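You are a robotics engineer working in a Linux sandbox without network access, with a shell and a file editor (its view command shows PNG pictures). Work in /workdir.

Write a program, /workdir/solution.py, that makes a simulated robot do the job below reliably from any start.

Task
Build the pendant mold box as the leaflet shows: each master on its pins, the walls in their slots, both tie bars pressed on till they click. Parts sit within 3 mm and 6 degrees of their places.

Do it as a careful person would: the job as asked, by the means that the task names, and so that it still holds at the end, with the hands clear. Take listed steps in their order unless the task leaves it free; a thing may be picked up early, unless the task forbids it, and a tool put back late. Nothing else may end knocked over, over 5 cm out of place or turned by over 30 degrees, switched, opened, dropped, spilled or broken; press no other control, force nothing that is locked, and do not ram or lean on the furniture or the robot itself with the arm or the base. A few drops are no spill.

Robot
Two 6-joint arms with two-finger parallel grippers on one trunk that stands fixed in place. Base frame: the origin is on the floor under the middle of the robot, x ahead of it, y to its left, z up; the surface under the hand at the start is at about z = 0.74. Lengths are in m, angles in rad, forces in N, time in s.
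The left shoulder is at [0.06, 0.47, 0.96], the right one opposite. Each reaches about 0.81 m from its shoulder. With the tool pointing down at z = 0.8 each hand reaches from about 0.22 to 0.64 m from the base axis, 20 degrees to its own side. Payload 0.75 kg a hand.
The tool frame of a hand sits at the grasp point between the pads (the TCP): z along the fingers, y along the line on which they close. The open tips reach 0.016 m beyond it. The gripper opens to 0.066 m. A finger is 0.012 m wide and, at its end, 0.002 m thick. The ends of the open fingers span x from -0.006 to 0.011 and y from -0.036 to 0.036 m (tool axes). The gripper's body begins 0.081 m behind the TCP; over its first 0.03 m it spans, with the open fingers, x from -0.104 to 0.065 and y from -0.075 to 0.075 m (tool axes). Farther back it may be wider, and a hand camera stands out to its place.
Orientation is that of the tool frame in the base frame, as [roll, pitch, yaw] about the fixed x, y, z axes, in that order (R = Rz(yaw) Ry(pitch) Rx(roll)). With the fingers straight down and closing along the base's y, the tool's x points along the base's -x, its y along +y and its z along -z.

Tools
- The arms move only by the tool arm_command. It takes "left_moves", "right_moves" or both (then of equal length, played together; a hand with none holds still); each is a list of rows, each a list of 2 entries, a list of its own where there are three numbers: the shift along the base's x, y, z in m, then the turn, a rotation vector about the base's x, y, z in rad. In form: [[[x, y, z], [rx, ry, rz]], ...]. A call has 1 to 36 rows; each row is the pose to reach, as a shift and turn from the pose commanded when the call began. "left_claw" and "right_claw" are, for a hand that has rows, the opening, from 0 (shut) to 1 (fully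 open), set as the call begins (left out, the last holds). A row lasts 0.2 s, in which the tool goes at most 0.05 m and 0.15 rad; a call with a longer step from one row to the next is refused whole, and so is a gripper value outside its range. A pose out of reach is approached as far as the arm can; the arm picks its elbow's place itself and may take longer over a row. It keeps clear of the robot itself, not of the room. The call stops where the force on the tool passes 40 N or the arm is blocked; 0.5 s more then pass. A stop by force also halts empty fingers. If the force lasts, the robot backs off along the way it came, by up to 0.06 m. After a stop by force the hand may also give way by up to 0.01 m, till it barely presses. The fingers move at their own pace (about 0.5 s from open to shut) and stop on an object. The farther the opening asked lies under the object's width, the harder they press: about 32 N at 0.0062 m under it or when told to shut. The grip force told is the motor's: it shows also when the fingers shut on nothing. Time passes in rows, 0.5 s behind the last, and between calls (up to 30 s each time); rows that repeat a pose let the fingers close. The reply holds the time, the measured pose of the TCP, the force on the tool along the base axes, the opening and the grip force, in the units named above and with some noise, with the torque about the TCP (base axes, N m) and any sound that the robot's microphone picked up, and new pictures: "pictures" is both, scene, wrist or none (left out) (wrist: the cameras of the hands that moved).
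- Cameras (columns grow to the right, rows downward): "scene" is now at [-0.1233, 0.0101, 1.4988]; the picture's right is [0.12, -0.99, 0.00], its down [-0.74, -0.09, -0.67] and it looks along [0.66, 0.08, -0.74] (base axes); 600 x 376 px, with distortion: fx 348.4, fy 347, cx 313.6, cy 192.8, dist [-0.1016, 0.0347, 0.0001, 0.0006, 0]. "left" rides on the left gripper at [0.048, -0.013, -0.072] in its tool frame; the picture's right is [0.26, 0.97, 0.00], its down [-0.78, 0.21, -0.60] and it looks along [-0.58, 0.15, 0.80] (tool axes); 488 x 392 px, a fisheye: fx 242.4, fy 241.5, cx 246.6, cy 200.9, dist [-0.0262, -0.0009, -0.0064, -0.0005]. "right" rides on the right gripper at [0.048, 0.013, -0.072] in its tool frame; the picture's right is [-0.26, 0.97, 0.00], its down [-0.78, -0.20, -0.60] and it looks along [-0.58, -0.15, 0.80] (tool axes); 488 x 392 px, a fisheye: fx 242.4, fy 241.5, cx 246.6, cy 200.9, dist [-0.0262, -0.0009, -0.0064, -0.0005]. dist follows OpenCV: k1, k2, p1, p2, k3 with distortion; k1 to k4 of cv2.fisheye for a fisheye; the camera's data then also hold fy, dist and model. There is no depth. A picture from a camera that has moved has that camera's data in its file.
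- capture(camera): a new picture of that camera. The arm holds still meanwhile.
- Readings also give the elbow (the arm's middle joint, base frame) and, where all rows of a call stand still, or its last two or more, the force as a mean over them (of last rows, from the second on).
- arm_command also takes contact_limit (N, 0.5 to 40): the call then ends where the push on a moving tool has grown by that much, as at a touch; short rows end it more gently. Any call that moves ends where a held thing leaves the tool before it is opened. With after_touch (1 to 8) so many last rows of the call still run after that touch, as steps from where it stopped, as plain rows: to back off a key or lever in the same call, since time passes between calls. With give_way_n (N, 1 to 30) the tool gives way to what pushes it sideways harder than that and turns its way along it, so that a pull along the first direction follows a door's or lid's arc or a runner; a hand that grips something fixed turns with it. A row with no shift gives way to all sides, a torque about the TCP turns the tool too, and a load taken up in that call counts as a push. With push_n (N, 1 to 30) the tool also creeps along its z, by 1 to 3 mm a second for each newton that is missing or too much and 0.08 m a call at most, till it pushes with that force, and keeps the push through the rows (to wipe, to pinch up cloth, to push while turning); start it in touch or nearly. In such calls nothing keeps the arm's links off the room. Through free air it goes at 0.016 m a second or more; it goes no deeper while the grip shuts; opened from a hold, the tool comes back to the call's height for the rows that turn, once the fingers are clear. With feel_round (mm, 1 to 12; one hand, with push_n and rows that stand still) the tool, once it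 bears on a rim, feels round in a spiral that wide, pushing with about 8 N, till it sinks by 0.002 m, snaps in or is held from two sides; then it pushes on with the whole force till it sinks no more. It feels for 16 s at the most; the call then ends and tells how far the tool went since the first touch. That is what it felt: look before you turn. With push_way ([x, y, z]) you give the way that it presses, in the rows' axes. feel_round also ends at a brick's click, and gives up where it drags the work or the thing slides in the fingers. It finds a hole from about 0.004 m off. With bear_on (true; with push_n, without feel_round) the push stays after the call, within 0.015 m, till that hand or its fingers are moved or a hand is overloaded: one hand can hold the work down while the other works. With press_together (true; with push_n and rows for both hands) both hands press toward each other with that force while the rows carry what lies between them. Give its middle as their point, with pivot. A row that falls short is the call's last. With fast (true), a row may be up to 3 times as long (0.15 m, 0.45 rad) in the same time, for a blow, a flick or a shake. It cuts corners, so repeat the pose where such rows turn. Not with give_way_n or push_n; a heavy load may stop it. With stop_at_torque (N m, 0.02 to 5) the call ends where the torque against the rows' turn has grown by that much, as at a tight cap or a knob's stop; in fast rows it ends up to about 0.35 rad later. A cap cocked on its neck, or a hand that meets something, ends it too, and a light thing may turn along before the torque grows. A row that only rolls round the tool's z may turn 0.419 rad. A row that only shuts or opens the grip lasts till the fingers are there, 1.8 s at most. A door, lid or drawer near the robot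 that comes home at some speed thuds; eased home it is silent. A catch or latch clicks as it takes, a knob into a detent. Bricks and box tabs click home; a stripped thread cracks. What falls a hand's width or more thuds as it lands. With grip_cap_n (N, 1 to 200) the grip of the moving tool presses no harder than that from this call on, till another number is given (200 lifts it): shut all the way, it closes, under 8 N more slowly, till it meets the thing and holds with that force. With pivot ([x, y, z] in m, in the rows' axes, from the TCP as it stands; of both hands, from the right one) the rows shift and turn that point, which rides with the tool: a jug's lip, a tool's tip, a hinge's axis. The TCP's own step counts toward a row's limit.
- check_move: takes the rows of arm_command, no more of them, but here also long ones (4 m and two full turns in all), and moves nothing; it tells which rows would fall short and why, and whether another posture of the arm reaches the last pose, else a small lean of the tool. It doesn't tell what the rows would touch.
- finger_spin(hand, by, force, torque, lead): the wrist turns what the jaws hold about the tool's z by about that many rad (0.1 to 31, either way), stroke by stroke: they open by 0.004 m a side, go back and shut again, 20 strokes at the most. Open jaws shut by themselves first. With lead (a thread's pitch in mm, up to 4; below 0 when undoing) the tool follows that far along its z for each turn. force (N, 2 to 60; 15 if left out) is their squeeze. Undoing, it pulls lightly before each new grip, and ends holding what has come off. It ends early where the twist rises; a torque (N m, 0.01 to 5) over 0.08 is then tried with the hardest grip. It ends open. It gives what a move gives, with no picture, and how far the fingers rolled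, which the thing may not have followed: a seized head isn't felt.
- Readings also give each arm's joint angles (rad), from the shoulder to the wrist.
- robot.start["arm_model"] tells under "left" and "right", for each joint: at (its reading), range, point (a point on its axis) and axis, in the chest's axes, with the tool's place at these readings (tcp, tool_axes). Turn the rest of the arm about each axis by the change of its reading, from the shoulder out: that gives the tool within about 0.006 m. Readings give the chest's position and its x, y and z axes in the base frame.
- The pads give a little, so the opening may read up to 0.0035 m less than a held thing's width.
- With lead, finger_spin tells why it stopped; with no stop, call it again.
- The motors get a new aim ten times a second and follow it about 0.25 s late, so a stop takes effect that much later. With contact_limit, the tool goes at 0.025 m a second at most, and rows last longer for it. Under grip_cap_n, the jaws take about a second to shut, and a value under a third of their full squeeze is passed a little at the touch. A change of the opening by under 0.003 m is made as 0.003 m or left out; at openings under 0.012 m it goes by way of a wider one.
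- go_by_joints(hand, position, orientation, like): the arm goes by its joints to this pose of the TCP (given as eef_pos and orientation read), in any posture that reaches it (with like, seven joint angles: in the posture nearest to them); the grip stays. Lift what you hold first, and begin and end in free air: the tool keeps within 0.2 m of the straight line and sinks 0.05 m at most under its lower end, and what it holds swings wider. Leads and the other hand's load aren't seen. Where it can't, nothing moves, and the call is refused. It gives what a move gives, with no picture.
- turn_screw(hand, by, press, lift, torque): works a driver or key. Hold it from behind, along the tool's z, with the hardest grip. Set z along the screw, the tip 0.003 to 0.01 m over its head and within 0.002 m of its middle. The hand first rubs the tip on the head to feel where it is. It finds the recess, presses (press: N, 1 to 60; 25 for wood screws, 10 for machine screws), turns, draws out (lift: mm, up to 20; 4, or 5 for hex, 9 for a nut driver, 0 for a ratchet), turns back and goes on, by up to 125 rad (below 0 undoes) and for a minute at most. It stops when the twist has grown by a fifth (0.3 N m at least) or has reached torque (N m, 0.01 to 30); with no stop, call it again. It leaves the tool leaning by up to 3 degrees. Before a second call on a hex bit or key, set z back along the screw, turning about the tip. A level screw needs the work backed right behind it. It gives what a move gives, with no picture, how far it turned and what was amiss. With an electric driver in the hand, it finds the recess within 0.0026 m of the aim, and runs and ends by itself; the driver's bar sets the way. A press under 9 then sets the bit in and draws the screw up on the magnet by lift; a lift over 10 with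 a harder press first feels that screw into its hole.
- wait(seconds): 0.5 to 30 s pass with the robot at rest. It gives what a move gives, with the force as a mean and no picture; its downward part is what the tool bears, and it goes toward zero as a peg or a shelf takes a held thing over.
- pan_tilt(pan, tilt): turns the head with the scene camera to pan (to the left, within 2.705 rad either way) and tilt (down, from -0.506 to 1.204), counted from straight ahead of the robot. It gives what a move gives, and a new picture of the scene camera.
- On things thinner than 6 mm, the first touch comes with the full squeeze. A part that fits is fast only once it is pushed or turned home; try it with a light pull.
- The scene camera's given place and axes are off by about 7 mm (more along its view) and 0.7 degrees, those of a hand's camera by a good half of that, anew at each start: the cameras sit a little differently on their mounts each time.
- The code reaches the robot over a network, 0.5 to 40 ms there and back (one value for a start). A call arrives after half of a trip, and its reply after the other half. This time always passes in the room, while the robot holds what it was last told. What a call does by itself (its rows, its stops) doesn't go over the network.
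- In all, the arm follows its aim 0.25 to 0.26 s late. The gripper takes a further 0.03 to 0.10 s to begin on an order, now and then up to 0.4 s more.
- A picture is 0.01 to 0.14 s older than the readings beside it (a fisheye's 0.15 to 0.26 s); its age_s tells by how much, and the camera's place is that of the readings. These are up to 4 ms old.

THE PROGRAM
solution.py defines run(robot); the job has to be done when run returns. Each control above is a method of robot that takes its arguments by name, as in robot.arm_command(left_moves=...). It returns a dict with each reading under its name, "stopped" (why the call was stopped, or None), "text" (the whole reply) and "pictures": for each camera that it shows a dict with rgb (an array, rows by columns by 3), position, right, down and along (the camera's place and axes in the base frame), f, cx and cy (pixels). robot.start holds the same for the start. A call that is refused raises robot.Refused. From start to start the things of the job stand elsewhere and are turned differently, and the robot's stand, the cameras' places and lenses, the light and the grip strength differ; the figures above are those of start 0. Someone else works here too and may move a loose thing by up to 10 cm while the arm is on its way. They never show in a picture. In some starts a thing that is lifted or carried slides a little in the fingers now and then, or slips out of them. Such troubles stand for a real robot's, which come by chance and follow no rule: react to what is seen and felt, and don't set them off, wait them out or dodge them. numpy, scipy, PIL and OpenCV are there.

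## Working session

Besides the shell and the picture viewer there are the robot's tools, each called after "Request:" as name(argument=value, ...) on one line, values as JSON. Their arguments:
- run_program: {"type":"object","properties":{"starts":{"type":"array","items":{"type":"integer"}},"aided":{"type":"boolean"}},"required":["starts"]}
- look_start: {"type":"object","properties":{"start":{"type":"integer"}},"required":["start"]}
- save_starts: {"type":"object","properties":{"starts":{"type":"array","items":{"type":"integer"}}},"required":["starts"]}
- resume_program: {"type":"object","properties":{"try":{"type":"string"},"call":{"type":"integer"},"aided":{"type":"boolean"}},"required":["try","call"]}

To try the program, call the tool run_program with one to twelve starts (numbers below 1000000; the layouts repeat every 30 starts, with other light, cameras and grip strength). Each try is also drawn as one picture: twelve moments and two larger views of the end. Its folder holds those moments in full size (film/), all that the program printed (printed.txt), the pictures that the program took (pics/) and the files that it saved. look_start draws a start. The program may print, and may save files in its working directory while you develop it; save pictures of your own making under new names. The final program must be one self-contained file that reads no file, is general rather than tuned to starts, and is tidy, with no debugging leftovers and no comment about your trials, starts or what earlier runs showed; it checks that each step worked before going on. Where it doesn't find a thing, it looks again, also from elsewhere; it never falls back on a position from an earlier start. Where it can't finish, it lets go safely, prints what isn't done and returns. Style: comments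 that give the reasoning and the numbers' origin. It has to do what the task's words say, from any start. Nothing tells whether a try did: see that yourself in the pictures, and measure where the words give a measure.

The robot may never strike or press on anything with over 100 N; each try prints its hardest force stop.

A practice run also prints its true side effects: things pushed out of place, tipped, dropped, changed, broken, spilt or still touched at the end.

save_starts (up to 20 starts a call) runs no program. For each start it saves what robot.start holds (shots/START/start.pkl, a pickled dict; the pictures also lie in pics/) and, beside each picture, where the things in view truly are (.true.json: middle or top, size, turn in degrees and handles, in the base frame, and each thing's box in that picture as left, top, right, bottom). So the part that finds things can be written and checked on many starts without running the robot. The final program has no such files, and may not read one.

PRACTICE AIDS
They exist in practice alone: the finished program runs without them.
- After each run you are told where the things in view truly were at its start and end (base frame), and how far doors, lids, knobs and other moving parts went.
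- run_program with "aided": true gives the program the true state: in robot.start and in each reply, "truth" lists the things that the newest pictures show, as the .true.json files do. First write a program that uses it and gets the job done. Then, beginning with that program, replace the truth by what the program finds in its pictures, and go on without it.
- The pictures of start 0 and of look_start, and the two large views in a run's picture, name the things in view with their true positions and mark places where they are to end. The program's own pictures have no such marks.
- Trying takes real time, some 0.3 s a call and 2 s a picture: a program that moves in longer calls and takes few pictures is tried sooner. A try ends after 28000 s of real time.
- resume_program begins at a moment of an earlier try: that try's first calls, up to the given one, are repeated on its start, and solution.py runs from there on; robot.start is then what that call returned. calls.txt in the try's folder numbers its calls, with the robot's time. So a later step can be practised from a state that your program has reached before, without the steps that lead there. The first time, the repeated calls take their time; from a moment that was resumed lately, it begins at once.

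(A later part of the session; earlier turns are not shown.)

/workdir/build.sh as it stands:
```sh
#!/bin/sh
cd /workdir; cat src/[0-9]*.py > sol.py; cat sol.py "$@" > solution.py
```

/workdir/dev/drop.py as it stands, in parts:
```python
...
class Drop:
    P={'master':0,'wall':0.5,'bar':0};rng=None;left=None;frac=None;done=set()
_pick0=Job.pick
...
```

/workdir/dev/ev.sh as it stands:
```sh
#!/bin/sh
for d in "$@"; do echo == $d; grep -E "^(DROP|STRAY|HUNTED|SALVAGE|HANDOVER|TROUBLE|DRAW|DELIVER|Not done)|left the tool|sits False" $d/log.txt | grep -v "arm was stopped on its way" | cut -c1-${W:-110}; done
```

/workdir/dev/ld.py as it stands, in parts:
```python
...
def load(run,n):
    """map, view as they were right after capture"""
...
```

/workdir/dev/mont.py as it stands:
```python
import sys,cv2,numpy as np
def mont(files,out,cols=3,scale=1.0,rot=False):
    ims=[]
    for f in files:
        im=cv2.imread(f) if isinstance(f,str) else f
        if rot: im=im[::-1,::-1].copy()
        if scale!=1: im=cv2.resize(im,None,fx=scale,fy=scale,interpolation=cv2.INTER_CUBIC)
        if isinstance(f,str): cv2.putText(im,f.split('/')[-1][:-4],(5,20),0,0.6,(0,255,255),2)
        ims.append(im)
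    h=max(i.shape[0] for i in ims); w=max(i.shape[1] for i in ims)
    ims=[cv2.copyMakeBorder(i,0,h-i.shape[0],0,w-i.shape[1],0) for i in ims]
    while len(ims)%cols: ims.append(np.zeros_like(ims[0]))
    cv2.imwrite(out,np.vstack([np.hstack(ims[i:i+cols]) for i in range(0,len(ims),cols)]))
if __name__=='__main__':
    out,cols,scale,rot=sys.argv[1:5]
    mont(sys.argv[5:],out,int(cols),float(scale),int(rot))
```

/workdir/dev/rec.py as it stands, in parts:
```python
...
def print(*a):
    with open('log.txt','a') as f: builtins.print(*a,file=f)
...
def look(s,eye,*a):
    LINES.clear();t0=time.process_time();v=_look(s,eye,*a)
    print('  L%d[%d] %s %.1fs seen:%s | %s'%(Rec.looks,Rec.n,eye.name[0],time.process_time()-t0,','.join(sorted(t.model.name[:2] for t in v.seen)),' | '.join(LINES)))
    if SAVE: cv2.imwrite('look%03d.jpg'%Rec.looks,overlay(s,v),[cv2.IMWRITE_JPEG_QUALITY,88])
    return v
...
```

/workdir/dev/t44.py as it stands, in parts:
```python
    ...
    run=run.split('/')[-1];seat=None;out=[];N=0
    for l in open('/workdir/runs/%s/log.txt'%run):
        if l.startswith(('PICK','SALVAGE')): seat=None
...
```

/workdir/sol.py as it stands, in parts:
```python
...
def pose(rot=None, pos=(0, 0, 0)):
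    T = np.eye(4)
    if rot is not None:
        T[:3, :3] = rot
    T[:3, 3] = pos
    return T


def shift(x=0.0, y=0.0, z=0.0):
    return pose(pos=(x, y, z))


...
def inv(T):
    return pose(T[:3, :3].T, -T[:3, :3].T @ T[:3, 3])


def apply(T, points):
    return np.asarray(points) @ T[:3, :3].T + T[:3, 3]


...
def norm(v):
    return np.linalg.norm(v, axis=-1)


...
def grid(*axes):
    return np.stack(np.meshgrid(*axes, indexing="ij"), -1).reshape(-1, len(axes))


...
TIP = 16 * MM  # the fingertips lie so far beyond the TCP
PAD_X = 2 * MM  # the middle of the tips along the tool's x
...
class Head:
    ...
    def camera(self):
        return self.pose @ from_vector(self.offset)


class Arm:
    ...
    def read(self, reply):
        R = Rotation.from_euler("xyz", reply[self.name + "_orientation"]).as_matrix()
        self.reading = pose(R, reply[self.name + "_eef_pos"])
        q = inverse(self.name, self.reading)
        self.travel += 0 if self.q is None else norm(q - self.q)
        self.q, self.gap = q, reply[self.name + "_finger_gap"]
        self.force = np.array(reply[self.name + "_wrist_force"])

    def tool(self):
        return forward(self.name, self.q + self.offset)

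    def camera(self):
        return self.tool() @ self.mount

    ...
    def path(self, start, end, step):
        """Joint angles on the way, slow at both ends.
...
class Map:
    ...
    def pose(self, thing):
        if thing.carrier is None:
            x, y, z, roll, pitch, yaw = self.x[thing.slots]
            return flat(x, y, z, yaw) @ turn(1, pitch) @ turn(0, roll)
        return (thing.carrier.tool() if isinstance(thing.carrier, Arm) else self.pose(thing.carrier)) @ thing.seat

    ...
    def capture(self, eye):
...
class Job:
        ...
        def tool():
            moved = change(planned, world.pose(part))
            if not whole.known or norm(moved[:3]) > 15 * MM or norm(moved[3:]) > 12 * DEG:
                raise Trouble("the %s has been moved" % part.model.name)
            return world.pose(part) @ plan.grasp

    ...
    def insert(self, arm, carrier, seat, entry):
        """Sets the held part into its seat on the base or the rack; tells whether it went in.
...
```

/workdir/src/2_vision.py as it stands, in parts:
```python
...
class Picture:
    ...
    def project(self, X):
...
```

Request:
run_program(starts=[269,270,272,273,275,278,279,280,283,287,289,298])

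```text
start 269: the program ran to its end; ended at 767 s after 407 calls; force stops 0; side effects: none; picture: runs/030_start269/film.png
truly, at the start (base frame, m): mold box base middle [0.474, 0.072, 0.776], turned -171.0 degrees; heart master middle [0.505, -0.185, 0.746], turned -168.0 degrees; flower master middle [0.326, -0.053, 0.746], turned 71.0 degrees; teardrop master middle [0.505, -0.254, 0.746], turned 2.0 degrees; disc master middle [0.421, -0.079, 0.746], turned 176.0 degrees; long mold wall middle [0.298, 0.262, 0.77], turned -97.0 degrees; short mold wall middle [0.348, 0.256, 0.77], turned -97.0 degrees; long mold wall middle [0.398, 0.25, 0.77], turned -97.0 degrees; short mold wall middle [0.447, 0.244, 0.77], turned -97.0 degrees; tie bar middle [0.34, -0.272, 0.747], turned -66.0 degrees; tie bar middle [0.575, -0.131, 0.747], turned -19.0 degrees; wall rack middle [0.373, 0.253, 0.749], turned -97.0 degrees; pendant mold box leaflet middle [0.742, -0.007, 0.873], turned -85.0 degrees
truly, at the end (base frame, m): mold box base middle [0.474, 0.072, 0.776], turned -171.0 degrees; heart master middle [0.511, 0.054, 0.762], turned -171.0 degrees; flower master middle [0.446, 0.042, 0.762], turned 9.0 degrees; teardrop master middle [0.504, 0.099, 0.762], turned -172.0 degrees; disc master middle [0.438, 0.09, 0.762], turned 9.0 degrees; long mold wall middle [0.466, 0.126, 0.778], turned -171.0 degrees; short mold wall middle [0.401, 0.061, 0.778], turned 99.0 degrees; long mold wall middle [0.483, 0.017, 0.778], turned -171.0 degrees; short mold wall middle [0.549, 0.083, 0.778], turned 99.0 degrees; tie bar middle [0.397, 0.06, 0.808], turned -171.0 degrees; tie bar middle [0.552, 0.084, 0.808], turned 9.0 degrees; wall rack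 middle [0.371, 0.254, 0.749], turned -97.0 degrees
END placed 10 latched 2 calls 407 looks 110 real 948s cpu 101s

start 270: the program ran to its end; ended at 842 s after 434 calls; force stops 0; side effects: none; picture: runs/030_start270/film.png
truly, at the start (base frame, m): mold box base middle [0.521, 0.095, 0.776], turned 18.0 degrees; heart master middle [0.318, -0.134, 0.746], turned 96.0 degrees; flower master middle [0.368, -0.248, 0.746], turned 166.0 degrees; teardrop master middle [0.463, -0.062, 0.746], turned -5.0 degrees; disc master middle [0.391, -0.11, 0.746], turned 73.0 degrees; long mold wall middle [0.351, 0.287, 0.77], turned -92.0 degrees; short mold wall middle [0.401, 0.286, 0.77], turned -92.0 degrees; long mold wall middle [0.451, 0.284, 0.77], turned -92.0 degrees; short mold wall middle [0.501, 0.283, 0.77], turned -92.0 degrees; tie bar middle [0.298, 0.062, 0.747], turned -47.0 degrees; tie bar middle [0.566, -0.168, 0.747], turned 97.0 degrees; wall rack middle [0.426, 0.285, 0.749], turned -92.0 degrees
truly, at the end (base frame, m): mold box base middle [0.487, 0.115, 0.776], turned 16.0 degrees; heart master middle [0.449, 0.127, 0.762], turned 16.0 degrees; flower master middle [0.512, 0.147, 0.762], turned 16.0 degrees; teardrop master middle [0.462, 0.083, 0.762], turned 16.0 degrees; disc master middle [0.526, 0.1, 0.762], turned 16.0 degrees; long mold wall middle [0.503, 0.062, 0.778], turned -164.0 degrees; short mold wall middle [0.559, 0.135, 0.778], turned 106.0 degrees; long mold wall middle [0.472, 0.167, 0.778], turned 16.0 degrees; short mold wall middle [0.415, 0.093, 0.778], turned 106.0 degrees; tie bar middle [0.562, 0.136, 0.808], turned 16.0 degrees; tie bar middle [0.412, 0.093, 0.808], turned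 -164.0 degrees; wall rack middle [0.421, 0.286, 0.749], turned -92.0 degrees
END placed 10 latched 2 calls 434 looks 111 real 1053s cpu 125s

start 272: the program ran to its end; ended at 730 s after 396 calls; force stops 0; side effects: none; picture: runs/030_start272/film.png
truly, at the start (base frame, m): mold box base middle [0.56, 0.074, 0.776], turned 124.0 degrees; heart master middle [0.316, -0.055, 0.746], turned -86.0 degrees; flower master middle [0.292, -0.256, 0.746], turned -107.0 degrees; teardrop master middle [0.343, 0.142, 0.746], turned -54.0 degrees; disc master middle [0.582, -0.093, 0.746], turned 144.0 degrees; long mold wall middle [0.462, 0.291, 0.77], turned -73.0 degrees; short mold wall middle [0.51, 0.305, 0.77], turned -73.0 degrees; long mold wall middle [0.558, 0.32, 0.77], turned -73.0 degrees; short mold wall middle [0.606, 0.334, 0.77], turned -73.0 degrees; tie bar middle [0.468, -0.168, 0.747], turned -8.0 degrees; tie bar middle [0.64, -0.209, 0.747], turned 6.0 degrees; wall rack middle [0.534, 0.312, 0.749], turned -73.0 degrees
truly, at the end (base frame, m): mold box base middle [0.38, 0.1, 0.776], turned 137.0 degrees; heart master middle [0.389, 0.061, 0.762], turned 137.0 degrees; flower master middle [0.34, 0.105, 0.762], turned 137.0 degrees; teardrop master middle [0.421, 0.094, 0.762], turned 137.0 degrees; disc master middle [0.373, 0.14, 0.762], turned 138.0 degrees; long mold wall middle [0.343, 0.059, 0.778], turned 137.0 degrees; long mold wall middle [0.418, 0.14, 0.778], turned 137.0 degrees; short mold wall middle [0.436, 0.049, 0.778], turned -133.0 degrees; tie bar middle [0.438, 0.047, 0.808], turned -43.0 degrees; tie bar middle [0.323, 0.153, 0.808], turned 137.0 degrees; wall rack middle [0.53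, 0.312, 0.749], turned -73.0 degrees
END placed 10 latched 2 calls 396 looks 105 real 923s cpu 95s

start 273: the program ran to its end; ended at 730 s after 414 calls; force stops 0; side effects: none; picture: runs/030_start273/film.png
truly, at the start (base frame, m): mold box base middle [0.48, -0.036, 0.776], turned -151.0 degrees; heart master middle [0.307, 0.026, 0.746], turned -141.0 degrees; flower master middle [0.376, -0.283, 0.746], turned 31.0 degrees; teardrop master middle [0.249, -0.182, 0.746], turned 89.0 degrees; disc master middle [0.309, -0.283, 0.746], turned 122.0 degrees; long mold wall middle [0.374, 0.201, 0.77], turned -114.0 degrees; short mold wall middle [0.42, 0.181, 0.77], turned -114.0 degrees; long mold wall middle [0.465, 0.16, 0.77], turned -114.0 degrees; short mold wall middle [0.511, 0.14, 0.77], turned -114.0 degrees; tie bar middle [0.622, -0.289, 0.747], turned 133.0 degrees; tie bar middle [0.455, -0.261, 0.747], turned -21.0 degrees; wall rack middle [0.442, 0.17, 0.749], turned -114.0 degrees
truly, at the end (base frame, m): mold box base middle [0.335, -0.012, 0.776], turned 165.0 degrees; heart master middle [0.362, -0.043, 0.762], turned 165.0 degrees; flower master middle [0.297, -0.027, 0.762], turned -15.0 degrees; teardrop master middle [0.373, 0.002, 0.762], turned 165.0 degrees; disc master middle [0.309, 0.02, 0.762], turned -15.0 degrees; long mold wall middle [0.322, -0.066, 0.778], turned 165.0 degrees; short mold wall middle [0.408, -0.031, 0.778], turned 75.0 degrees; long mold wall middle [0.349, 0.041, 0.778], turned 165.0 degrees; short mold wall middle [0.263, 0.007, 0.778], turned -104.0 degrees; tie bar middle [0.411, -0.032, 0.808], turned 165.0 degrees; tie bar middle [0.26, 0.007, 0.808], turned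 165.0 degrees; wall rack middle [0.438, 0.173, 0.749], turned -114.0 degrees
END placed 10 latched 2 calls 414 looks 110 real 948s cpu 105s

start 275: the program ran to its end; ended at 843 s after 443 calls; force stops 0; side effects: none; picture: runs/030_start275/film.png
truly, at the start (base frame, m): mold box base middle [0.468, -0.007, 0.776], turned -69.0 degrees; heart master middle [0.277, 0.046, 0.746], turned -103.0 degrees; flower master middle [0.289, -0.036, 0.745], turned 64.0 degrees; teardrop master middle [0.22, -0.297, 0.746], turned -135.0 degrees; disc master middle [0.221, -0.026, 0.746], turned 131.0 degrees; long mold wall middle [0.23, 0.219, 0.77], turned -103.0 degrees; short mold wall middle [0.279, 0.208, 0.77], turned -103.0 degrees; long mold wall middle [0.328, 0.197, 0.77], turned -103.0 degrees; short mold wall middle [0.377, 0.186, 0.77], turned -103.0 degrees; tie bar middle [0.329, -0.239, 0.747], turned 40.0 degrees; tie bar middle [0.501, -0.242, 0.747], turned -54.0 degrees; wall rack middle [0.303, 0.202, 0.749], turned -103.0 degrees
truly, at the end (base frame, m): mold box base middle [0.516, 0.152, 0.776], turned -74.0 degrees; heart master middle [0.529, 0.189, 0.762], turned -74.0 degrees; flower master middle [0.548, 0.126, 0.762], turned 106.0 degrees; teardrop master middle [0.485, 0.177, 0.762], turned -74.0 degrees; disc master middle [0.502, 0.114, 0.762], turned -74.0 degrees; long mold wall middle [0.463, 0.137, 0.778], turned -74.0 degrees; short mold wall middle [0.496, 0.224, 0.778], turned 16.0 degrees; long mold wall middle [0.569, 0.166, 0.778], turned 106.0 degrees; short mold wall middle [0.536, 0.079, 0.778], turned -164.0 degrees; tie bar middle [0.537, 0.076, 0.808], turned 106.0 degrees; tie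 bar middle [0.495, 0.227, 0.808], turned 106.0 degrees; wall rack middle [0.301, 0.203, 0.749], turned -102.0 degrees
END placed 10 latched 2 calls 443 looks 119 real 1055s cpu 122s

start 278: the program ran to its end; ended at 820 s after 444 calls; force stops 0; side effects: none; picture: runs/030_start278/film.png
truly, at the start (base frame, m): mold box base middle [0.544, 0.034, 0.776], turned -78.0 degrees; heart master middle [0.391, -0.067, 0.746], turned -124.0 degrees; flower master middle [0.274, -0.259, 0.746], turned 45.0 degrees; teardrop master middle [0.273, -0.052, 0.746], turned 3.0 degrees; disc master middle [0.601, -0.108, 0.746], turned -179.0 degrees; long mold wall middle [0.272, 0.286, 0.77], turned -108.0 degrees; short mold wall middle [0.319, 0.271, 0.77], turned -108.0 degrees; long mold wall middle [0.367, 0.255, 0.77], turned -108.0 degrees; short mold wall middle [0.414, 0.24, 0.77], turned -108.0 degrees; tie bar middle [0.389, 0.043, 0.747], turned -27.0 degrees; tie bar middle [0.467, -0.239, 0.747], turned 66.0 degrees; wall rack middle [0.343, 0.263, 0.749], turned -108.0 degrees
truly, at the end (base frame, m): mold box base middle [0.507, 0.104, 0.776], turned -92.0 degrees; heart master middle [0.531, 0.135, 0.762], turned -92.0 degrees; flower master middle [0.53, 0.069, 0.762], turned 88.0 degrees; teardrop master middle [0.485, 0.138, 0.762], turned -92.0 degrees; disc master middle [0.481, 0.072, 0.762], turned 87.0 degrees; long mold wall middle [0.452, 0.106, 0.778], turned 88.0 degrees; short mold wall middle [0.504, 0.028, 0.778], turned 178.0 degrees; long mold wall middle [0.562, 0.101, 0.778], turned 88.0 degrees; short mold wall middle [0.51, 0.178, 0.778], turned 178.0 degrees; tie bar middle [0.51, 0.182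, 0.808], turned -92.0 degrees; tie bar middle [0.504, 0.026, 0.808], turned -93.0 degrees; wall rack middle [0.339, 0.264, 0.749], turned -109.0 degrees
END placed 10 latched 2 calls 444 looks 113 real 1034s cpu 105s

start 279: the program ran to its end; ended at 699 s after 391 calls; force stops 0; side effects: none; picture: runs/030_start279/film.png
truly, at the start (base frame, m): mold box base middle [0.387, 0.086, 0.776], turned -166.0 degrees; heart master middle [0.267, -0.055, 0.746], turned -94.0 degrees; flower master middle [0.346, -0.054, 0.745], turned 142.0 degrees; teardrop master middle [0.443, -0.093, 0.746], turned 140.0 degrees; disc master middle [0.341, -0.122, 0.746], turned -146.0 degrees; long mold wall middle [0.33, 0.283, 0.77], turned -62.0 degrees; short mold wall middle [0.374, 0.306, 0.77], turned -62.0 degrees; long mold wall middle [0.418, 0.329, 0.77], turned -62.0 degrees; short mold wall middle [0.463, 0.353, 0.77], turned -62.0 degrees; tie bar middle [0.403, -0.202, 0.747], turned 5.0 degrees; tie bar middle [0.515, -0.146, 0.747], turned 170.0 degrees; wall rack middle [0.396, 0.318, 0.749], turned -62.0 degrees
truly, at the end (base frame, m): mold box base middle [0.387, 0.086, 0.776], turned -166.0 degrees; heart master middle [0.425, 0.071, 0.762], turned -166.0 degrees; flower master middle [0.361, 0.055, 0.762], turned -166.0 degrees; teardrop master middle [0.413, 0.116, 0.762], turned -167.0 degrees; disc master middle [0.349, 0.102, 0.762], turned -166.0 degrees; long mold wall middle [0.374, 0.139, 0.778], turned -166.0 degrees; short mold wall middle [0.46, 0.104, 0.778], turned 104.0 degrees; long mold wall middle [0.4, 0.033, 0.778], turned -166.0 degrees; short mold wall middle [0.314, 0.068, 0.778], turned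 104.0 degrees; tie bar middle [0.463, 0.104, 0.808], turned 14.0 degrees; tie bar middle [0.311, 0.067, 0.808], turned -166.0 degrees; wall rack middle [0.395, 0.318, 0.749], turned -62.0 degrees
END placed 10 latched 2 calls 391 looks 107 real 922s cpu 112s

start 280: the program ran to its end; ended at 799 s after 429 calls; force stops 0; side effects: none; picture: runs/030_start280/film.png
truly, at the start (base frame, m): mold box base middle [0.469, -0.059, 0.776], turned 33.0 degrees; heart master middle [0.196, -0.318, 0.746], turned -75.0 degrees; flower master middle [0.292, 0.05, 0.745], turned 164.0 degrees; teardrop master middle [0.239, -0.121, 0.746], turned -145.0 degrees; disc master middle [0.23, 0.009, 0.746], turned 162.0 degrees; long mold wall middle [0.244, 0.202, 0.77], turned -108.0 degrees; short mold wall middle [0.291, 0.186, 0.77], turned -108.0 degrees; long mold wall middle [0.339, 0.171, 0.77], turned -108.0 degrees; short mold wall middle [0.386, 0.155, 0.77], turned -108.0 degrees; tie bar middle [0.344, -0.267, 0.747], turned -118.0 degrees; tie bar middle [0.504, -0.253, 0.747], turned -41.0 degrees; wall rack middle [0.315, 0.178, 0.749], turned -108.0 degrees
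truly, at the end (base frame, m): mold box base middle [0.483, 0.003, 0.776], turned 31.0 degrees; heart master middle [0.443, 0.005, 0.762], turned 31.0 degrees; flower master middle [0.499, 0.04, 0.762], turned -148.0 degrees; teardrop master middle [0.467, -0.034, 0.762], turned 32.0 degrees; disc master middle [0.524, 0.0, 0.762], turned 31.0 degrees; long mold wall middle [0.455, 0.05, 0.778], turned 31.0 degrees; short mold wall middle [0.419, -0.036, 0.778], turned 122.0 degrees; long mold wall middle [0.512, -0.044, 0.778], turned -148.0 degrees; short mold wall middle [0.548, 0.042, 0.778], turned 122.0 degrees; tie bar middle [0.55, 0.044, 0.808], turned -149.0 degrees; tie bar middle [0.417, -0.038, 0.808], turned 31.0 degrees; wall rack middle [0.313, 0.179, 0.749], turned -108.0 degrees
END placed 10 latched 2 calls 429 looks 110 real 1053s cpu 126s

start 283: the program ran to its end; ended at 812 s after 438 calls; force stops 0; side effects: none; picture: runs/030_start283/film.png
truly, at the start (base frame, m): mold box base middle [0.528, 0.101, 0.776], turned 67.0 degrees; heart master middle [0.294, 0.016, 0.746], turned 103.0 degrees; flower master middle [0.583, -0.146, 0.745], turned 141.0 degrees; teardrop master middle [0.306, -0.089, 0.746], turned 23.0 degrees; disc master middle [0.366, 0.025, 0.746], turned 103.0 degrees; long mold wall middle [0.303, 0.322, 0.77], turned -96.0 degrees; short mold wall middle [0.353, 0.317, 0.77], turned -96.0 degrees; long mold wall middle [0.403, 0.312, 0.77], turned -96.0 degrees; short mold wall middle [0.452, 0.306, 0.77], turned -96.0 degrees; tie bar middle [0.578, -0.074, 0.747], turned 101.0 degrees; tie bar middle [0.374, -0.208, 0.747], turned 104.0 degrees; wall rack middle [0.378, 0.314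, 0.749], turned -96.0 degrees
truly, at the end (base frame, m): mold box base middle [0.484, 0.126, 0.776], turned 86.0 degrees; heart master middle [0.459, 0.094, 0.762], turned 86.0 degrees; flower master middle [0.463, 0.16, 0.762], turned -94.0 degrees; teardrop master middle [0.505, 0.091, 0.762], turned 86.0 degrees; disc master middle [0.51, 0.156, 0.762], turned 85.0 degrees; long mold wall middle [0.429, 0.13, 0.778], turned 86.0 degrees; short mold wall middle [0.49, 0.2, 0.778], turned 176.0 degrees; long mold wall middle [0.538, 0.122, 0.778], turned 86.0 degrees; short mold wall middle [0.479, 0.05, 0.778], turned 176.0 degrees; tie bar middle [0.478, 0.048, 0.808], turned 86.0 degrees; tie bar middle [0.489, 0.203, 0.808], turned 86.0 degrees; wall rack middle [0.379, 0.314, 0.749], turned -96.0 degrees
END placed 10 latched 2 calls 438 looks 115 real 990s cpu 106s

start 287: the program ran to its end; ended at 809 s after 442 calls; force stops 0; side effects: none; picture: runs/030_start287/film.png
truly, at the start (base frame, m): mold box base middle [0.507, 0.021, 0.776], turned -143.0 degrees; heart master middle [0.368, -0.234, 0.746], turned -94.0 degrees; flower master middle [0.569, -0.143, 0.746], turned -85.0 degrees; teardrop master middle [0.64, -0.172, 0.746], turned -44.0 degrees; disc master middle [0.31, -0.217, 0.746], turned 149.0 degrees; long mold wall middle [0.305, 0.204, 0.77], turned -74.0 degrees; short mold wall middle [0.353, 0.218, 0.77], turned -74.0 degrees; long mold wall middle [0.401, 0.231, 0.77], turned -74.0 degrees; short mold wall middle [0.449, 0.245, 0.77], turned -74.0 degrees; tie bar middle [0.266, 0.05, 0.747], turned 148.0 degrees; tie bar middle [0.595, -0.276, 0.747], turned 93.0 degrees; wall rack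 middle [0.377, 0.224, 0.749], turned -74.0 degrees
truly, at the end (base frame, m): mold box base middle [0.449, 0.07, 0.776], turned -167.0 degrees; heart master middle [0.486, 0.055, 0.762], turned -167.0 degrees; flower master middle [0.422, 0.04, 0.762], turned 13.0 degrees; teardrop master middle [0.476, 0.1, 0.762], turned -168.0 degrees; disc master middle [0.411, 0.087, 0.762], turned 13.0 degrees; long mold wall middle [0.436, 0.124, 0.778], turned -167.0 degrees; short mold wall middle [0.375, 0.054, 0.778], turned -77.0 degrees; long mold wall middle [0.461, 0.016, 0.778], turned -167.0 degrees; short mold wall middle [0.522, 0.087, 0.778], turned 103.0 degrees; tie bar middle [0.373, 0.053, 0.808], turned -167.0 degrees; tie bar middle [0.525, 0.088, 0.808], turned 13.0 degrees; wall rack middle [0.375, 0.224, 0.749], turned -74.0 degrees
END placed 10 latched 2 calls 442 looks 117 real 1063s cpu 130s

start 289: the program ran to its end; ended at 776 s after 421 calls; force stops 0; side effects: none; picture: runs/030_start289/film.png
truly, at the start (base frame, m): mold box base middle [0.482, -0.061, 0.776], turned 130.0 degrees; heart master middle [0.313, -0.11, 0.746], turned 0.0 degrees; flower master middle [0.262, -0.312, 0.745], turned -154.0 degrees; teardrop master middle [0.483, -0.33, 0.746], turned -17.0 degrees; disc master middle [0.262, -0.017, 0.746], turned -6.0 degrees; long mold wall middle [0.276, 0.156, 0.77], turned -85.0 degrees; short mold wall middle [0.326, 0.16, 0.77], turned -85.0 degrees; long mold wall middle [0.376, 0.164, 0.77], turned -85.0 degrees; short mold wall middle [0.426, 0.168, 0.77], turned -85.0 degrees; tie bar middle [0.337, -0.338, 0.747], turned -174.0 degrees; tie bar middle [0.587, -0.332, 0.747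], turned 8.0 degrees; wall rack middle [0.351, 0.162, 0.749], turned -85.0 degrees
truly, at the end (base frame, m): mold box base middle [0.369, -0.017, 0.776], turned 180.0 degrees; heart master middle [0.402, -0.039, 0.762], turned 180.0 degrees; flower master middle [0.336, -0.04, 0.762], turned 180.0 degrees; teardrop master middle [0.402, 0.007, 0.762], turned 180.0 degrees; disc master middle [0.336, 0.007, 0.762], turned -180.0 degrees; long mold wall middle [0.369, 0.038, 0.778], turned 180.0 degrees; short mold wall middle [0.294, -0.016, 0.778], turned -90.0 degrees; long mold wall middle [0.369, -0.072, 0.778], turned 180.0 degrees; short mold wall middle [0.444, -0.017, 0.778], turned 90.0 degrees; tie bar middle [0.291, -0.016, 0.808], turned 180.0 degrees; tie bar middle [0.447, -0.017, 0.808], turned 0.0 degrees; wall rack middle [0.349, 0.162, 0.749], turned -85.0 degrees
END placed 10 latched 2 calls 421 looks 115 real 1021s cpu 113s

start 298: the program ran to its end; ended at 694 s after 399 calls; force stops 0; side effects: none; picture: runs/030_start298/film.png
truly, at the start (base frame, m): mold box base middle [0.565, 0.14, 0.776], turned 89.0 degrees; heart master middle [0.438, 0.059, 0.746], turned 12.0 degrees; flower master middle [0.342, -0.004, 0.746], turned -29.0 degrees; teardrop master middle [0.309, 0.09, 0.746], turned 62.0 degrees; disc master middle [0.533, -0.077, 0.746], turned 40.0 degrees; long mold wall middle [0.311, 0.384, 0.77], turned -103.0 degrees; short mold wall middle [0.359, 0.373, 0.77], turned -103.0 degrees; long mold wall middle [0.408, 0.361, 0.77], turned -103.0 degrees; short mold wall middle [0.457, 0.35, 0.77], turned -103.0 degrees; tie bar middle [0.478, -0.01, 0.747], turned -93.0 degrees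; tie bar middle [0.427, 0.187, 0.747], turned -156.0 degrees; wall rack middle [0.384, 0.367, 0.749], turned -103.0 degrees
truly, at the end (base frame, m): mold box base middle [0.559, 0.157, 0.776], turned 98.0 degrees; heart master middle [0.541, 0.121, 0.762], turned 98.0 degrees; flower master middle [0.531, 0.186, 0.762], turned -82.0 degrees; teardrop master middle [0.587, 0.127, 0.762], turned 98.0 degrees; disc master middle [0.579, 0.192, 0.762], turned 98.0 degrees; long mold wall middle [0.505, 0.149, 0.778], turned 98.0 degrees; short mold wall middle [0.57, 0.082, 0.778], turned -172.0 degrees; long mold wall middle [0.614, 0.164, 0.778], turned 98.0 degrees; short mold wall middle [0.549, 0.231, 0.778], turned -172.0 degrees; tie bar middle [0.57, 0.079, 0.808], turned -82.0 degrees; tie bar middle [0.548, 0.234, 0.808], turned -82.0 degrees; wall rack middle [0.38, 0.368, 0.749], turned -103.0 degrees
END placed 10 latched 2 calls 399 looks 108 real 948s cpu 120s
```

```bash
cd /workdir && ls runs/028_start246 | grep -v ^look; awk '/\[172\] heard/{f=NR} {l[NR]=$0} END{for(i=f-6;i<f+22;i++)print l[i]}' runs/028_start246/log.txt | sed -E 's/ d\[[^]]*\]//g' | cut -c1-150
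```

```text
calls.pkl
calls.txt
film
film.png
log.txt
pics
printed.txt
solution.py
  sits True disc  sh0.84 m3
PICK[160] right teardrop master at [ 0.271 -0.288] merit 9.4 lean 18 width 29
  L49[163] r 0.1s seen:te,ti | 
  L50[166] r 0.0s seen:te | 
  L51[171] r 0.0s seen:te | held teard sh0.92
SET_DOWN[171] right teardrop master
   [172] heard: thud / stopped in row 15 (right hand): the held thing left the tool; the commanded pose is now the measured one | S
TROUBLE[172] the right arm was stopped on its way
  L52[175] r 0.7s seen:te,ti,ti | found teard sh0.91 m1
PICK[175] right teardrop master at [ 0.278 -0.072] merit 9.8 lean 9 width 29
  L53[179] r 0.7s seen:ba,te,ti,ti | 
  L54[181] r 0.1s seen:te,ti,ti | 
  L55[185] r 0.6s seen:ba,te,ti,ti | held teard sh0.95 | base sh0.87 m2
SET_DOWN[185] right teardrop master
  L56[187] r 0.4s seen:te,ti,ti | held teard sh0.81
  L57[193] r 0.1s seen:te,ti,ti | 
PICK[193] left teardrop master at [0.278 0.   ] merit 3.9 lean 9 width 29
  L58[198] l 0.3s seen:te,ti,ti | 
  L59[200] l 0.2s seen:te,ti,ti | 
  L60[204] l 0.7s seen:te,ti,ti | held teard sh0.86
INSERT[204] left teardrop master
  L61[207] l 0.7s seen:ba,te | held teard sh0.80 | base sh0.81 m4
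  L62[210] l 1.1s seen:ba,te | held teard sh0.80/0.74 | base sh0.81 m1
  L63[214] l 0.8s seen:ba,te | held teard sh0.75/0.73 | base sh0.81 m2
  hover[214] [ 1.3 -1.3 10.5 -0.4 -0.3  0.2] lag0.0 F[ 2. -1. -0.] gap27.8
  down[215] [ 1.4 -0.1  5.1 -0.1 -0.4  0. ] lag-0.0 F[0. 0. 1.] gap27.8
  down[216] [ 2.  -0.9  3.3 -0.3 -0.3  0.2] lag-0.0 F[-1.  1.  2.] gap27.8
  down[217] [ 1.6 -0.5  0.3 -0.3 -0.3  0.2] lag0.5 F[1. 0. 1.] gap27.8
```

```bash
cd /workdir && cat > /tmp/a.py <<'E'
import sys; sys.path.insert(0,'dev'); sys.path.insert(0,'.')
from ld import *
ims=[]
for n in (49,50,51,53,54,55,59,60):
    w,v=load('028_start246',n); t=w.things[6]
    T=inv(v.eye.camera())@w.pose(t); c=v.picture.project(apply(T,[0,0,0.008])).astype(int); h=int(0.032/norm(T[:3,3])*242)+10
    im=cv2.copyMakeBorder(v.picture.rgb[...,::-1],h,h,h,h,0)[c[1]:c[1]+2*h,c[0]:c[0]+2*h]
    im=cv2.resize(im,(300,300),interpolation=cv2.INTER_CUBIC); cv2.putText(im,str(n),(5,20),0,0.7,(0,0,255),2); ims.append(im)
cv2.imwrite('v/a.png',np.vstack([np.hstack(ims[:4]),np.hstack(ims[4:])]))
E
python /tmp/a.py; python - <<'E'
import json,glob
f=sorted(glob.glob('/workdir/shots/*/*scene*.true.json')+glob.glob('/workdir/shots/*/pics/*scene*.true.json'))[0]
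d=json.load(open(f)); 
for t in (d if isinstance(d,list) else d.get('things',d)):
    if 'tear' in str(t) or 'base' in str(t): print(str(t)[:900])
E
```

```text
{'name': 'mold box base', 'centre': [0.521, 0.095, 0.776], 'size': [0.19, 0.15, 0.072], 'yaw': 18.0, 'tilt': 0, 'foot_top_z': [0.74, 0.812], 'box': [276, 167, 340, 236]}
{'name': 'teardrop master', 'centre': [0.463, -0.062, 0.746], 'size': [0.029, 0.04, 0.011], 'yaw': -5.0, 'tilt': 0, 'foot_top_z': [0.74, 0.751], 'box': [353, 222, 368, 233]}
```

View /workdir/v/a.png

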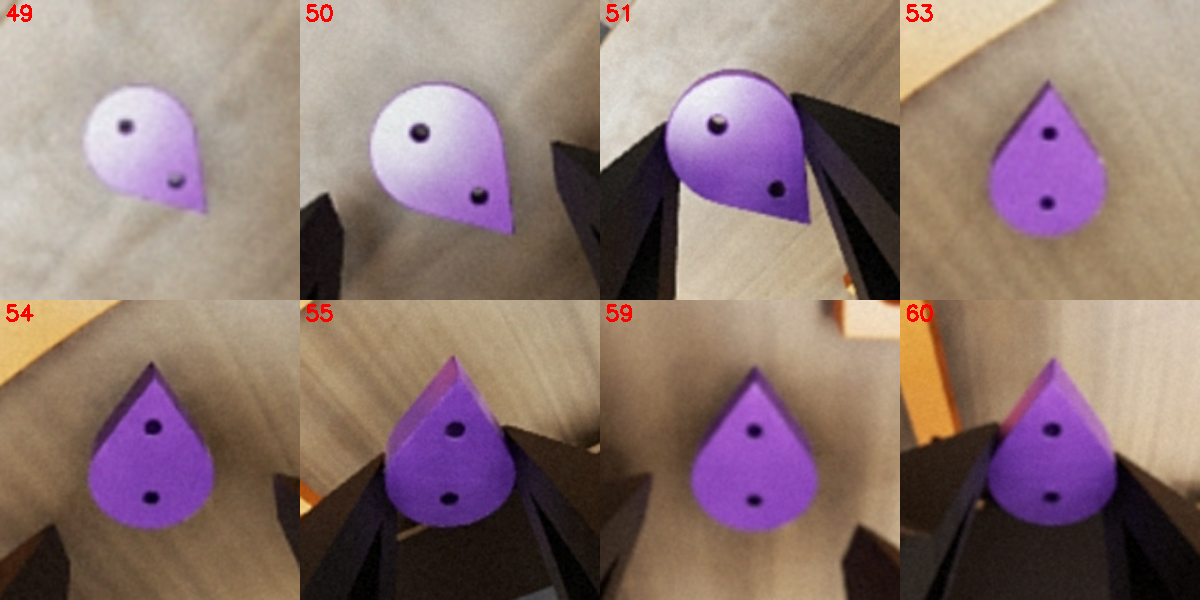

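```bash
cd /workdir && sed -n '174,181p' runs/028_start246/calls.txt | cut -c1-100; cat > solution.py <<'E'
def run(robot):
    r=robot.capture(camera='right')
    for t in r['truth']:
        if 'tear' in t['name'] or 'disc' in t['name']: print(t)
E
```

```text
174 361.4 s arm_command
175 361.4 s capture
176 373.3 s arm_command
177 376.4 s arm_command
178 377.8 s arm_command
179 377.8 s capture
180 380.8 s arm_command
181 380.8 s capture
```

Request:
resume_program(try="028_start246", call=179, aided=true)

```text
start 246: the program ran to its end; ended at 378 s after 1 calls; force stops 0; side effects: none; picture: runs/031_start246/film.png
truly, at the start (base frame, m): mold box base middle [0.484, 0.067, 0.776], turned 73.0 degrees; heart master middle [0.499, -0.242, 0.746], turned 143.0 degrees; flower master middle [0.521, -0.127, 0.745], turned 58.0 degrees; teardrop master middle [0.277, -0.283, 0.746], turned -8.0 degrees; disc master middle [0.319, -0.21, 0.746], turned -113.0 degrees; long mold wall middle [0.262, 0.266, 0.77], turned -76.0 degrees; short mold wall middle [0.311, 0.278, 0.77], turned -76.0 degrees; long mold wall middle [0.359, 0.29, 0.77], turned -76.0 degrees; short mold wall middle [0.408, 0.302, 0.77], turned -76.0 degrees; tie bar middle [0.269, 0.068, 0.747], turned 94.0 degrees; tie bar middle [0.325, -0.081, 0.747], turned -177.0 degrees; wall rack middle [0.335, 0.284, 0.749], turned -76.0 degrees; pendant mold box leaflet middle [0.745, -0.069, 0.873], turned -80.0 degrees
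truly, at the end (base frame, m): mold box base middle [0.455, 0.102, 0.776], turned 80.0 degrees; heart master middle [0.427, 0.074, 0.762], turned 80.0 degrees; flower master middle [0.437, 0.139, 0.762], turned 80.0 degrees; teardrop master middle [0.279, -0.068, 0.746], turned 58.0 degrees; disc master middle [0.484, 0.13, 0.762], turned -101.0 degrees; long mold wall middle [0.262, 0.266, 0.77], turned -76.0 degrees; short mold wall middle [0.311, 0.278, 0.77], turned -76.0 degrees; long mold wall middle [0.359, 0.29, 0.77], turned -76.0 degrees; short mold wall middle [0.408, 0.302, 0.77], turned -76.0 degrees; tie bar middle [0.269, 0.068, 0.747], turned 94.0 degrees; tie bar middle [0.325, -0.081, 0.747], turned -177.0 degrees; wall rack middle [0.335, 0.284, 0.749], turned -76.0 degrees
{'name': 'teardrop master', 'centre': [0.279, -0.068, 0.746], 'size': [0.029, 0.04, 0.011], 'yaw': 58.0, 'tilt': 180, 'foot_top_z': [0.74, 0.751]}
{'name': 'disc master', 'centre': [0.484, 0.13, 0.762], 'size': [0.034, 0.034, 0.011], 'yaw': -101.0, 'tilt': 0, 'foot_top_z': [0.756, 0.767]}
```

```bash
cd /workdir && ./build.sh dev/rec.py && cat > /tmp/a.py <<'E'
import sys,glob,os; sys.path.insert(0,'dev'); sys.path.insert(0,'.')
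from ld import *
def warp(run,n):
    w,v=load(run,n); t=w.things[6]; w.capture=lambda eye:v; w.look(v.eye)
    T=inv(v.eye.camera())@w.pose(t)
    xs=np.linspace(-0.024,0.024,300); X=grid(xs,-xs,[0.011]).reshape(300,300,3).transpose(1,0,2)
    uv=v.picture.project(apply(T,X))
    im=cv2.remap(v.picture.rgb[...,::-1].copy(),uv.astype(np.float32),None,cv2.INTER_CUBIC)
    cv2.putText(im,'%s %d'%(run[-3:],n),(5,20),0,0.6,(0,0,255),2); return im
ims=[warp('028_start246',n) for n in (54,55,60,63)]
up=[warp('028_start246',51)]
for run in ('030_start269','030_start279','030_start283'):
    for l in open('runs/%s/log.txt'%run):
        if 'held teard' in l: up.append(warp(run,int(l.split('[')[0].strip()[1:]))); break
cv2.imwrite('v/a.png',np.vstack([np.hstack(ims),np.hstack(up)]))
E
python /tmp/a.py
```

```text
(no output)
```

View /workdir/v/a.png

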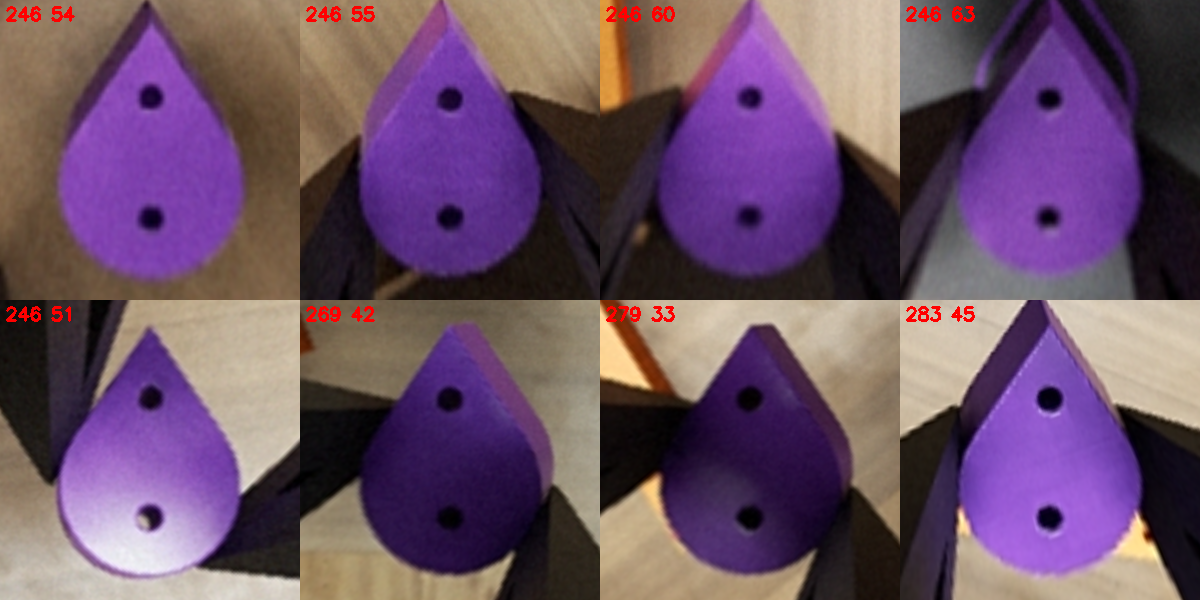

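```bash
cd /workdir && for d in runs/02[0-2]_* runs/02[7-9]_* runs/030_*; do awk -v d=${d#runs/} '/^(PICK|SET_DOWN|INSERT|SALVAGE|DRAG|PRESS|LATCH|HANDOVER)/{p=$1" "$3" "$4} /^  down/{p=p"."} /left the tool/{print d, p, ($0~/thud/?"thud":"")}' $d/log.txt 2>/dev/null; done | head -50; ls -d runs/02[0-2]_* runs/02[7-9]_* runs/030_* | wc -l; W=90 dev/ev.sh runs/030_* | grep -v ^== | grep -v HUNTED
```

```text
020_start23 INSERT[160] long wall 
020_start27 SET_DOWN[125] teardrop master thud
021_start106 INSERT[73] heart master 
021_start27 PICK[379] tie bar thud
027_start212 INSERT[318] tie bar thud
027_start218 SET_DOWN[57] flower master thud
027_start235 PICK[241] short wall thud
028_start244 PICK[25] tie bar 
028_start244 PICK[417] tie bar 
028_start246 SET_DOWN[171] teardrop master thud
028_start246 PICK[397] tie bar 
029_start260 INSERT[95] flower master 
029_start262 PICK[400] tie bar 
029_start262 PICK[433] tie bar 
029_start263 PICK[473] tie bar 
030_start273 PICK[366] tie bar 
030_start289 PICK[70] flower master 
69
TROUBLE[346] the tie bar was not where it was expected
   [373] stopped in row 5 (right hand): the held thing left the tool; the commanded pose i
TROUBLE[381] the tie bar was not where it was expected
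TROUBLE[430] the tie bar did not click
TROUBLE[394] the tie bar was not where it was expected
TROUBLE[209] the long wall has swung in the fingers
DELIVER[210] left long wall
TROUBLE[306] the short wall has swung in the fingers
DELIVER[308] left short wall
   [80] stopped in row 7 (right hand): the held thing left the tool; the commanded pose is
```

```bash
cd /workdir && for r in 028_start244 028_start246 029_start262 029_start263 030_start273 030_start289; do echo == $r; grep -B4 -A2 "left the tool" runs/$r/log.txt | grep -E "^PICK|left the tool|held|found" | sed -E 's/ d\[[^]]*\]//g; s/the commanded pose is now the measured one//' | cut -c1-170; done; grep -h "was not where" -B5 runs/030_*/log.txt | sed -E 's/ d\[[^]]*\]//g' | cut -c1-150
```

```text
== 028_start244
PICK[25] left tie bar at [0.316 0.146] merit 9.7 lean 0 width 22
   [32] stopped in row 7 (left hand): the held thing left the tool;  | S
  L11[36] l 1.6s seen:fl,ra,te,ti | found tie b sh0.91 m6
PICK[417] left tie bar at [0.323 0.004] merit 3.3 lean 0 width 22
   [428] stopped in row 8 (left hand): the held thing left the tool;  | S
  L114[432] l 1.1s seen:ba,ti | found tie b sh0.99 m3
== 028_start246
  L51[171] r 0.0s seen:te | held teard sh0.92
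   [172] heard: thud / stopped in row 15 (right hand): the held thing left the tool;  | S
  L52[175] r 0.7s seen:te,ti,ti | found teard sh0.91 m1
PICK[397] left tie bar at [ 0.324 -0.086] merit 3.3 lean 18 width 22
   [405] stopped in row 8 (left hand): the held thing left the tool;  | S
  L110[409] l 0.8s seen:ti | found tie b sh0.89 m12
== 029_start262
PICK[400] left tie bar at [ 0.417 -0.082] merit 1.8 lean 26 width 22
   [407] stopped in row 9 (left hand): the held thing left the tool;  | S
  L117[411] l 2.5s seen:ti | found tie b sh0.96 m7
PICK[433] left tie bar at [0.36  0.002] merit 3.6 lean 0 width 22
   [441] stopped in row 9 (left hand): the held thing left the tool;  | S
  L126[445] l 0.3s seen:ba,ti | found tie b sh1.00 m4
== 029_start263
PICK[473] right tie bar at [ 0.451 -0.121] merit 8.4 lean 0 width 22
   [487] stopped in row 5 (right hand): the held thing left the tool;  | S
  L126[491] r 1.2s seen:ti | found tie b sh1.00 m1
== 030_start273
PICK[366] right tie bar at [ 0.628 -0.283] merit 3.5 lean 9 width 22
   [373] stopped in row 5 (right hand): the held thing left the tool;  | S
  L100[377] r 0.7s seen:ti | found tie b sh1.00 m3
== 030_start289
PICK[70] right flower master at [ 0.262 -0.312] merit 3.7 lean 18 width 33
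   [80] stopped in row 7 (right hand): the held thing left the tool;  | S
  L25[84] r 1.4s seen:di,fl,he,te,ti | found flowe sh0.91 m0
  L88[341] l 0.7s seen:ba,ti | 
  sits True short sh0.63 m0
PICK[341] left tie bar at [0.291 0.06 ] merit 3.4 lean 9 width 22
  L89[344] l 0.7s seen:ba,ti | 
  L90[346] l 0.4s seen:ra | LOST tie b sh0.01 m0
TROUBLE[346] the tie bar was not where it was expected
--
   [373] heard: snap | -
  press 4 ['snap'] [6, 11, 15, 1]
PICK[375] right tie bar at [ 0.471 -0.243] merit 1.9 lean 35 width 22
  L99[378] r 0.0s seen:ti | 
  L100[381] r 1.3s seen: | LOST tie b sh0.12 m13
TROUBLE[381] the tie bar was not where it was expected
--
  L101[379] r 0.1s seen:ba,ti | held tie b sh0.91 | base sh0.92 m1
  L102[385] r 0.6s seen:ti | 
PICK[385] left tie bar at [ 0.359 -0.019] merit 3.5 lean 9 width 22
  L103[390] l 0.5s seen:ba,ti | 
  L104[394] l 0.5s seen: | LOST tie b sh0.09 m9
TROUBLE[394] the tie bar was not where it was expected
```

```bash
cd /workdir && cat > /tmp/a.py <<'E'
import sys,glob,os,re; sys.path.insert(0,'dev'); sys.path.insert(0,'.')
from ld import *
rows=[]
for d in sorted(glob.glob('runs/02[789]_*')+glob.glob('runs/030_*')):
    L=open(d+'/log.txt').read().split('\n')
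    for i,l in enumerate(L):
        if l.startswith('PICK') and 'tie bar' in l:
            nx=L[i+1:i+4]
            if not(nx[0].startswith('  L') and nx[1].startswith('  L')) or 'TROUBLE' in nx[2]: continue
            n=int(nx[1].split('[')[0].strip()[1:]); slip='left the tool' in nx[2]
            w,v=load(os.path.basename(d),n); w.capture=lambda eye:v; w.look(v.eye)
            tip=v.eye.tool()@shift(PAD_X,0,0.03+TIP)
            t=min(w.things[7:9],key=lambda t:norm(w.pose(t)[:3,3]-tip[:3,3])); G=inv(w.pose(t))@tip
            rows.append((abs(G[0,3])*1000,G[2,3]*1000,np.degrees(np.arccos(-G[2,2])),slip,d[-3:]))
import collections
c=collections.Counter((int((r[0]+8)//16*16),r[3]) for r in rows); print(sorted(c.items()))
for r in rows:
    if r[3]: print('x %.0f z %.1f lean %.0f'%r[:3],r[4])
print('all z',np.percentile([r[1] for r in rows],[5,25,50,75,95]).round(1))
E
python /tmp/a.py
```

```text
[((0, False), 60), ((0, True), 4), ((16, False), 44), ((16, True), 2), ((32, False), 17), ((32, True), 1), ((48, False), 1), ((64, False), 1)]
x 2 z 0.7 lean 0 244
x 9 z 4.6 lean 0 244
x 0 z 2.8 lean 18 246
x 30 z 4.8 lean 26 262
x 2 z 4.1 lean 0 262
x 2 z 0.4 lean 1 263
x 13 z 1.1 lean 8 273
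all z [0.6 2.3 3.5 5.2 6.9]
```

```bash
cd /workdir && cp -r src src_030 && ./build.sh && awk 'length>120' solution.py | wc -l; python -m pyflakes solution.py 2>&1 | head; python - <<'E'
import ast,re,collections
s=open('/workdir/solution.py').read(); t=ast.parse(s)
names=collections.Counter(re.findall(r'[A-Za-z_]\w*',s))
defs=[n.name for n in ast.walk(t) if isinstance(n,(ast.FunctionDef,ast.ClassDef))]+[n.id for n in ast.walk(t) if isinstance(n,ast.Name) and isinstance(n.ctx,ast.Store)]+[n.attr for n in ast.walk(t) if isinstance(n,ast.Attribute) and isinstance(n.ctx,ast.Store)]
print('used once:',sorted({d for d in defs if names[d]==1}))
print(re.findall(r'.*(?:open\(|print\(|truth|pickle|imwrite|start \d|earlier run).*',s))
E
sed -n '/def candidates/,/def find(/p' solution.py; sed -n '/def hue_fits/,/^def likely/p' solution.py | head -14
```

```text
0
python3.13: No module named pyflakes
used once: ['__getitem__', '__len__', 'run']
['        print("Not done: %s. The last trouble: %s." % ("; ".join(job.left_to_do()), trouble))']
    def candidates(self, view, thing):
        """Good fits of a thing's model anywhere flat on the table, each as merit, fit and thing."""
        model, picture, (centre, half) = thing.model, view.picture, self.TABLE_BOX
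        edges, solids = self.shape(thing)
        screens, level = self.screens(view.eye, thing), top_edges(model, edges)
        # The base's outline looks the same both ways round; the drawn lines decide in the fit.
        ways = (0, np.pi) if thing is self.base else (0,)
        yaws = model.yaws(5 * MM, len(ways))
        if thing is self.leaflet:
            yaws, centre, half = span(30 * DEG, 1.5 * DEG) - np.pi / 2, (0.65, 0), (0.17, 0.35)  # behind, facing us
        loose = 8 if view.eye is self.head else 3
        # Only its holes tell how a flower or a disc is turned, and they are too fine for the first search.
        cover = np.linalg.inv(spread([25 if thing is self.leaflet else loose, loose, 8],
                                     [1.5, 1.5, 40 if model in MASTERS else 2]))
        small, table = model.hue is not None, inv(view.eye.camera()) @ shift(*centre, model.rest)
        # Every wall of the rack has to show: three of them would also fit half a turn round and one slot on.
        coloured = [(model, np.eye(4))] * small + [(w.model, w.seat) for w in self.load(thing) if thing is self.rack]
        likely = sorted(likely_poses(picture, [table], level, yaws, half, 2 * MM), key=lambda entry: -entry[0])
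        # The head's picture is too coarse to part the two edges of a wall's top, so fewer of the rack's agree.
        least = 0.84 if small else 0.58 if thing is self.rack and view.eye is self.head else 0.68
        for score, T in ((score, T @ turn(2, way)) for score, T in likely[:12] for way in ways):
            shown = len(visible_edges(picture, T, level, [], screens)) / len(level)
            if shown < (0.7 if small else 0.5) or small and norm(T[:3, 3]) > 0.46:  # farther off, masters look alike
                continue
            fit = locate(picture, T, cover, edges, solids, screens)
            if fit.share > least and all(hue_fits(picture, fit.T @ seat, part, screens) for part, seat in coloured):
                yield fit.share + 0.1 * shown + (0 if small else score), fit, thing

    def find(self, view, things):
def hue_fits(picture, T, model, screens):
    """Whether a part at T shows its hue. Glare turns level tops almost white, and then they can't tell."""
    ring = contour(model.outline, 0, step=4 * MM).point * 0.8
    X = apply(T, ring + (0, 0, model.height * (0.75 if model in WALLS else 1)))
    uv = picture.project(X[~hidden(X, screens, 2 * MM)])
    uv = uv[picture.free(uv)]
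    if len(uv) < 5:
        return False
    hue, saturation, value = cv2.cvtColor(sample(picture.smooth, uv[None]), cv2.COLOR_RGB2HSV)[0].T
    pale = saturation < (0.1 if model in FALLEN.values() else 0.22)  # a bare rectangle could be a piece of table
    grey = (saturation < 0.3) & (value < 150)
    return np.mean(((np.abs(wrap((hue - model.hue) * DEG)) < 40 * DEG) | pale) & ~grey) > 0.7
```

```bash
cd /workdir && sed -i "s/P={'master':0,'wall':0.5,'bar':0}/P={'master':0.2,'wall':0.35,'bar':0.3}/" dev/drop.py && ./build.sh dev/rec.py dev/drop.py
```

```text
(no output)
```

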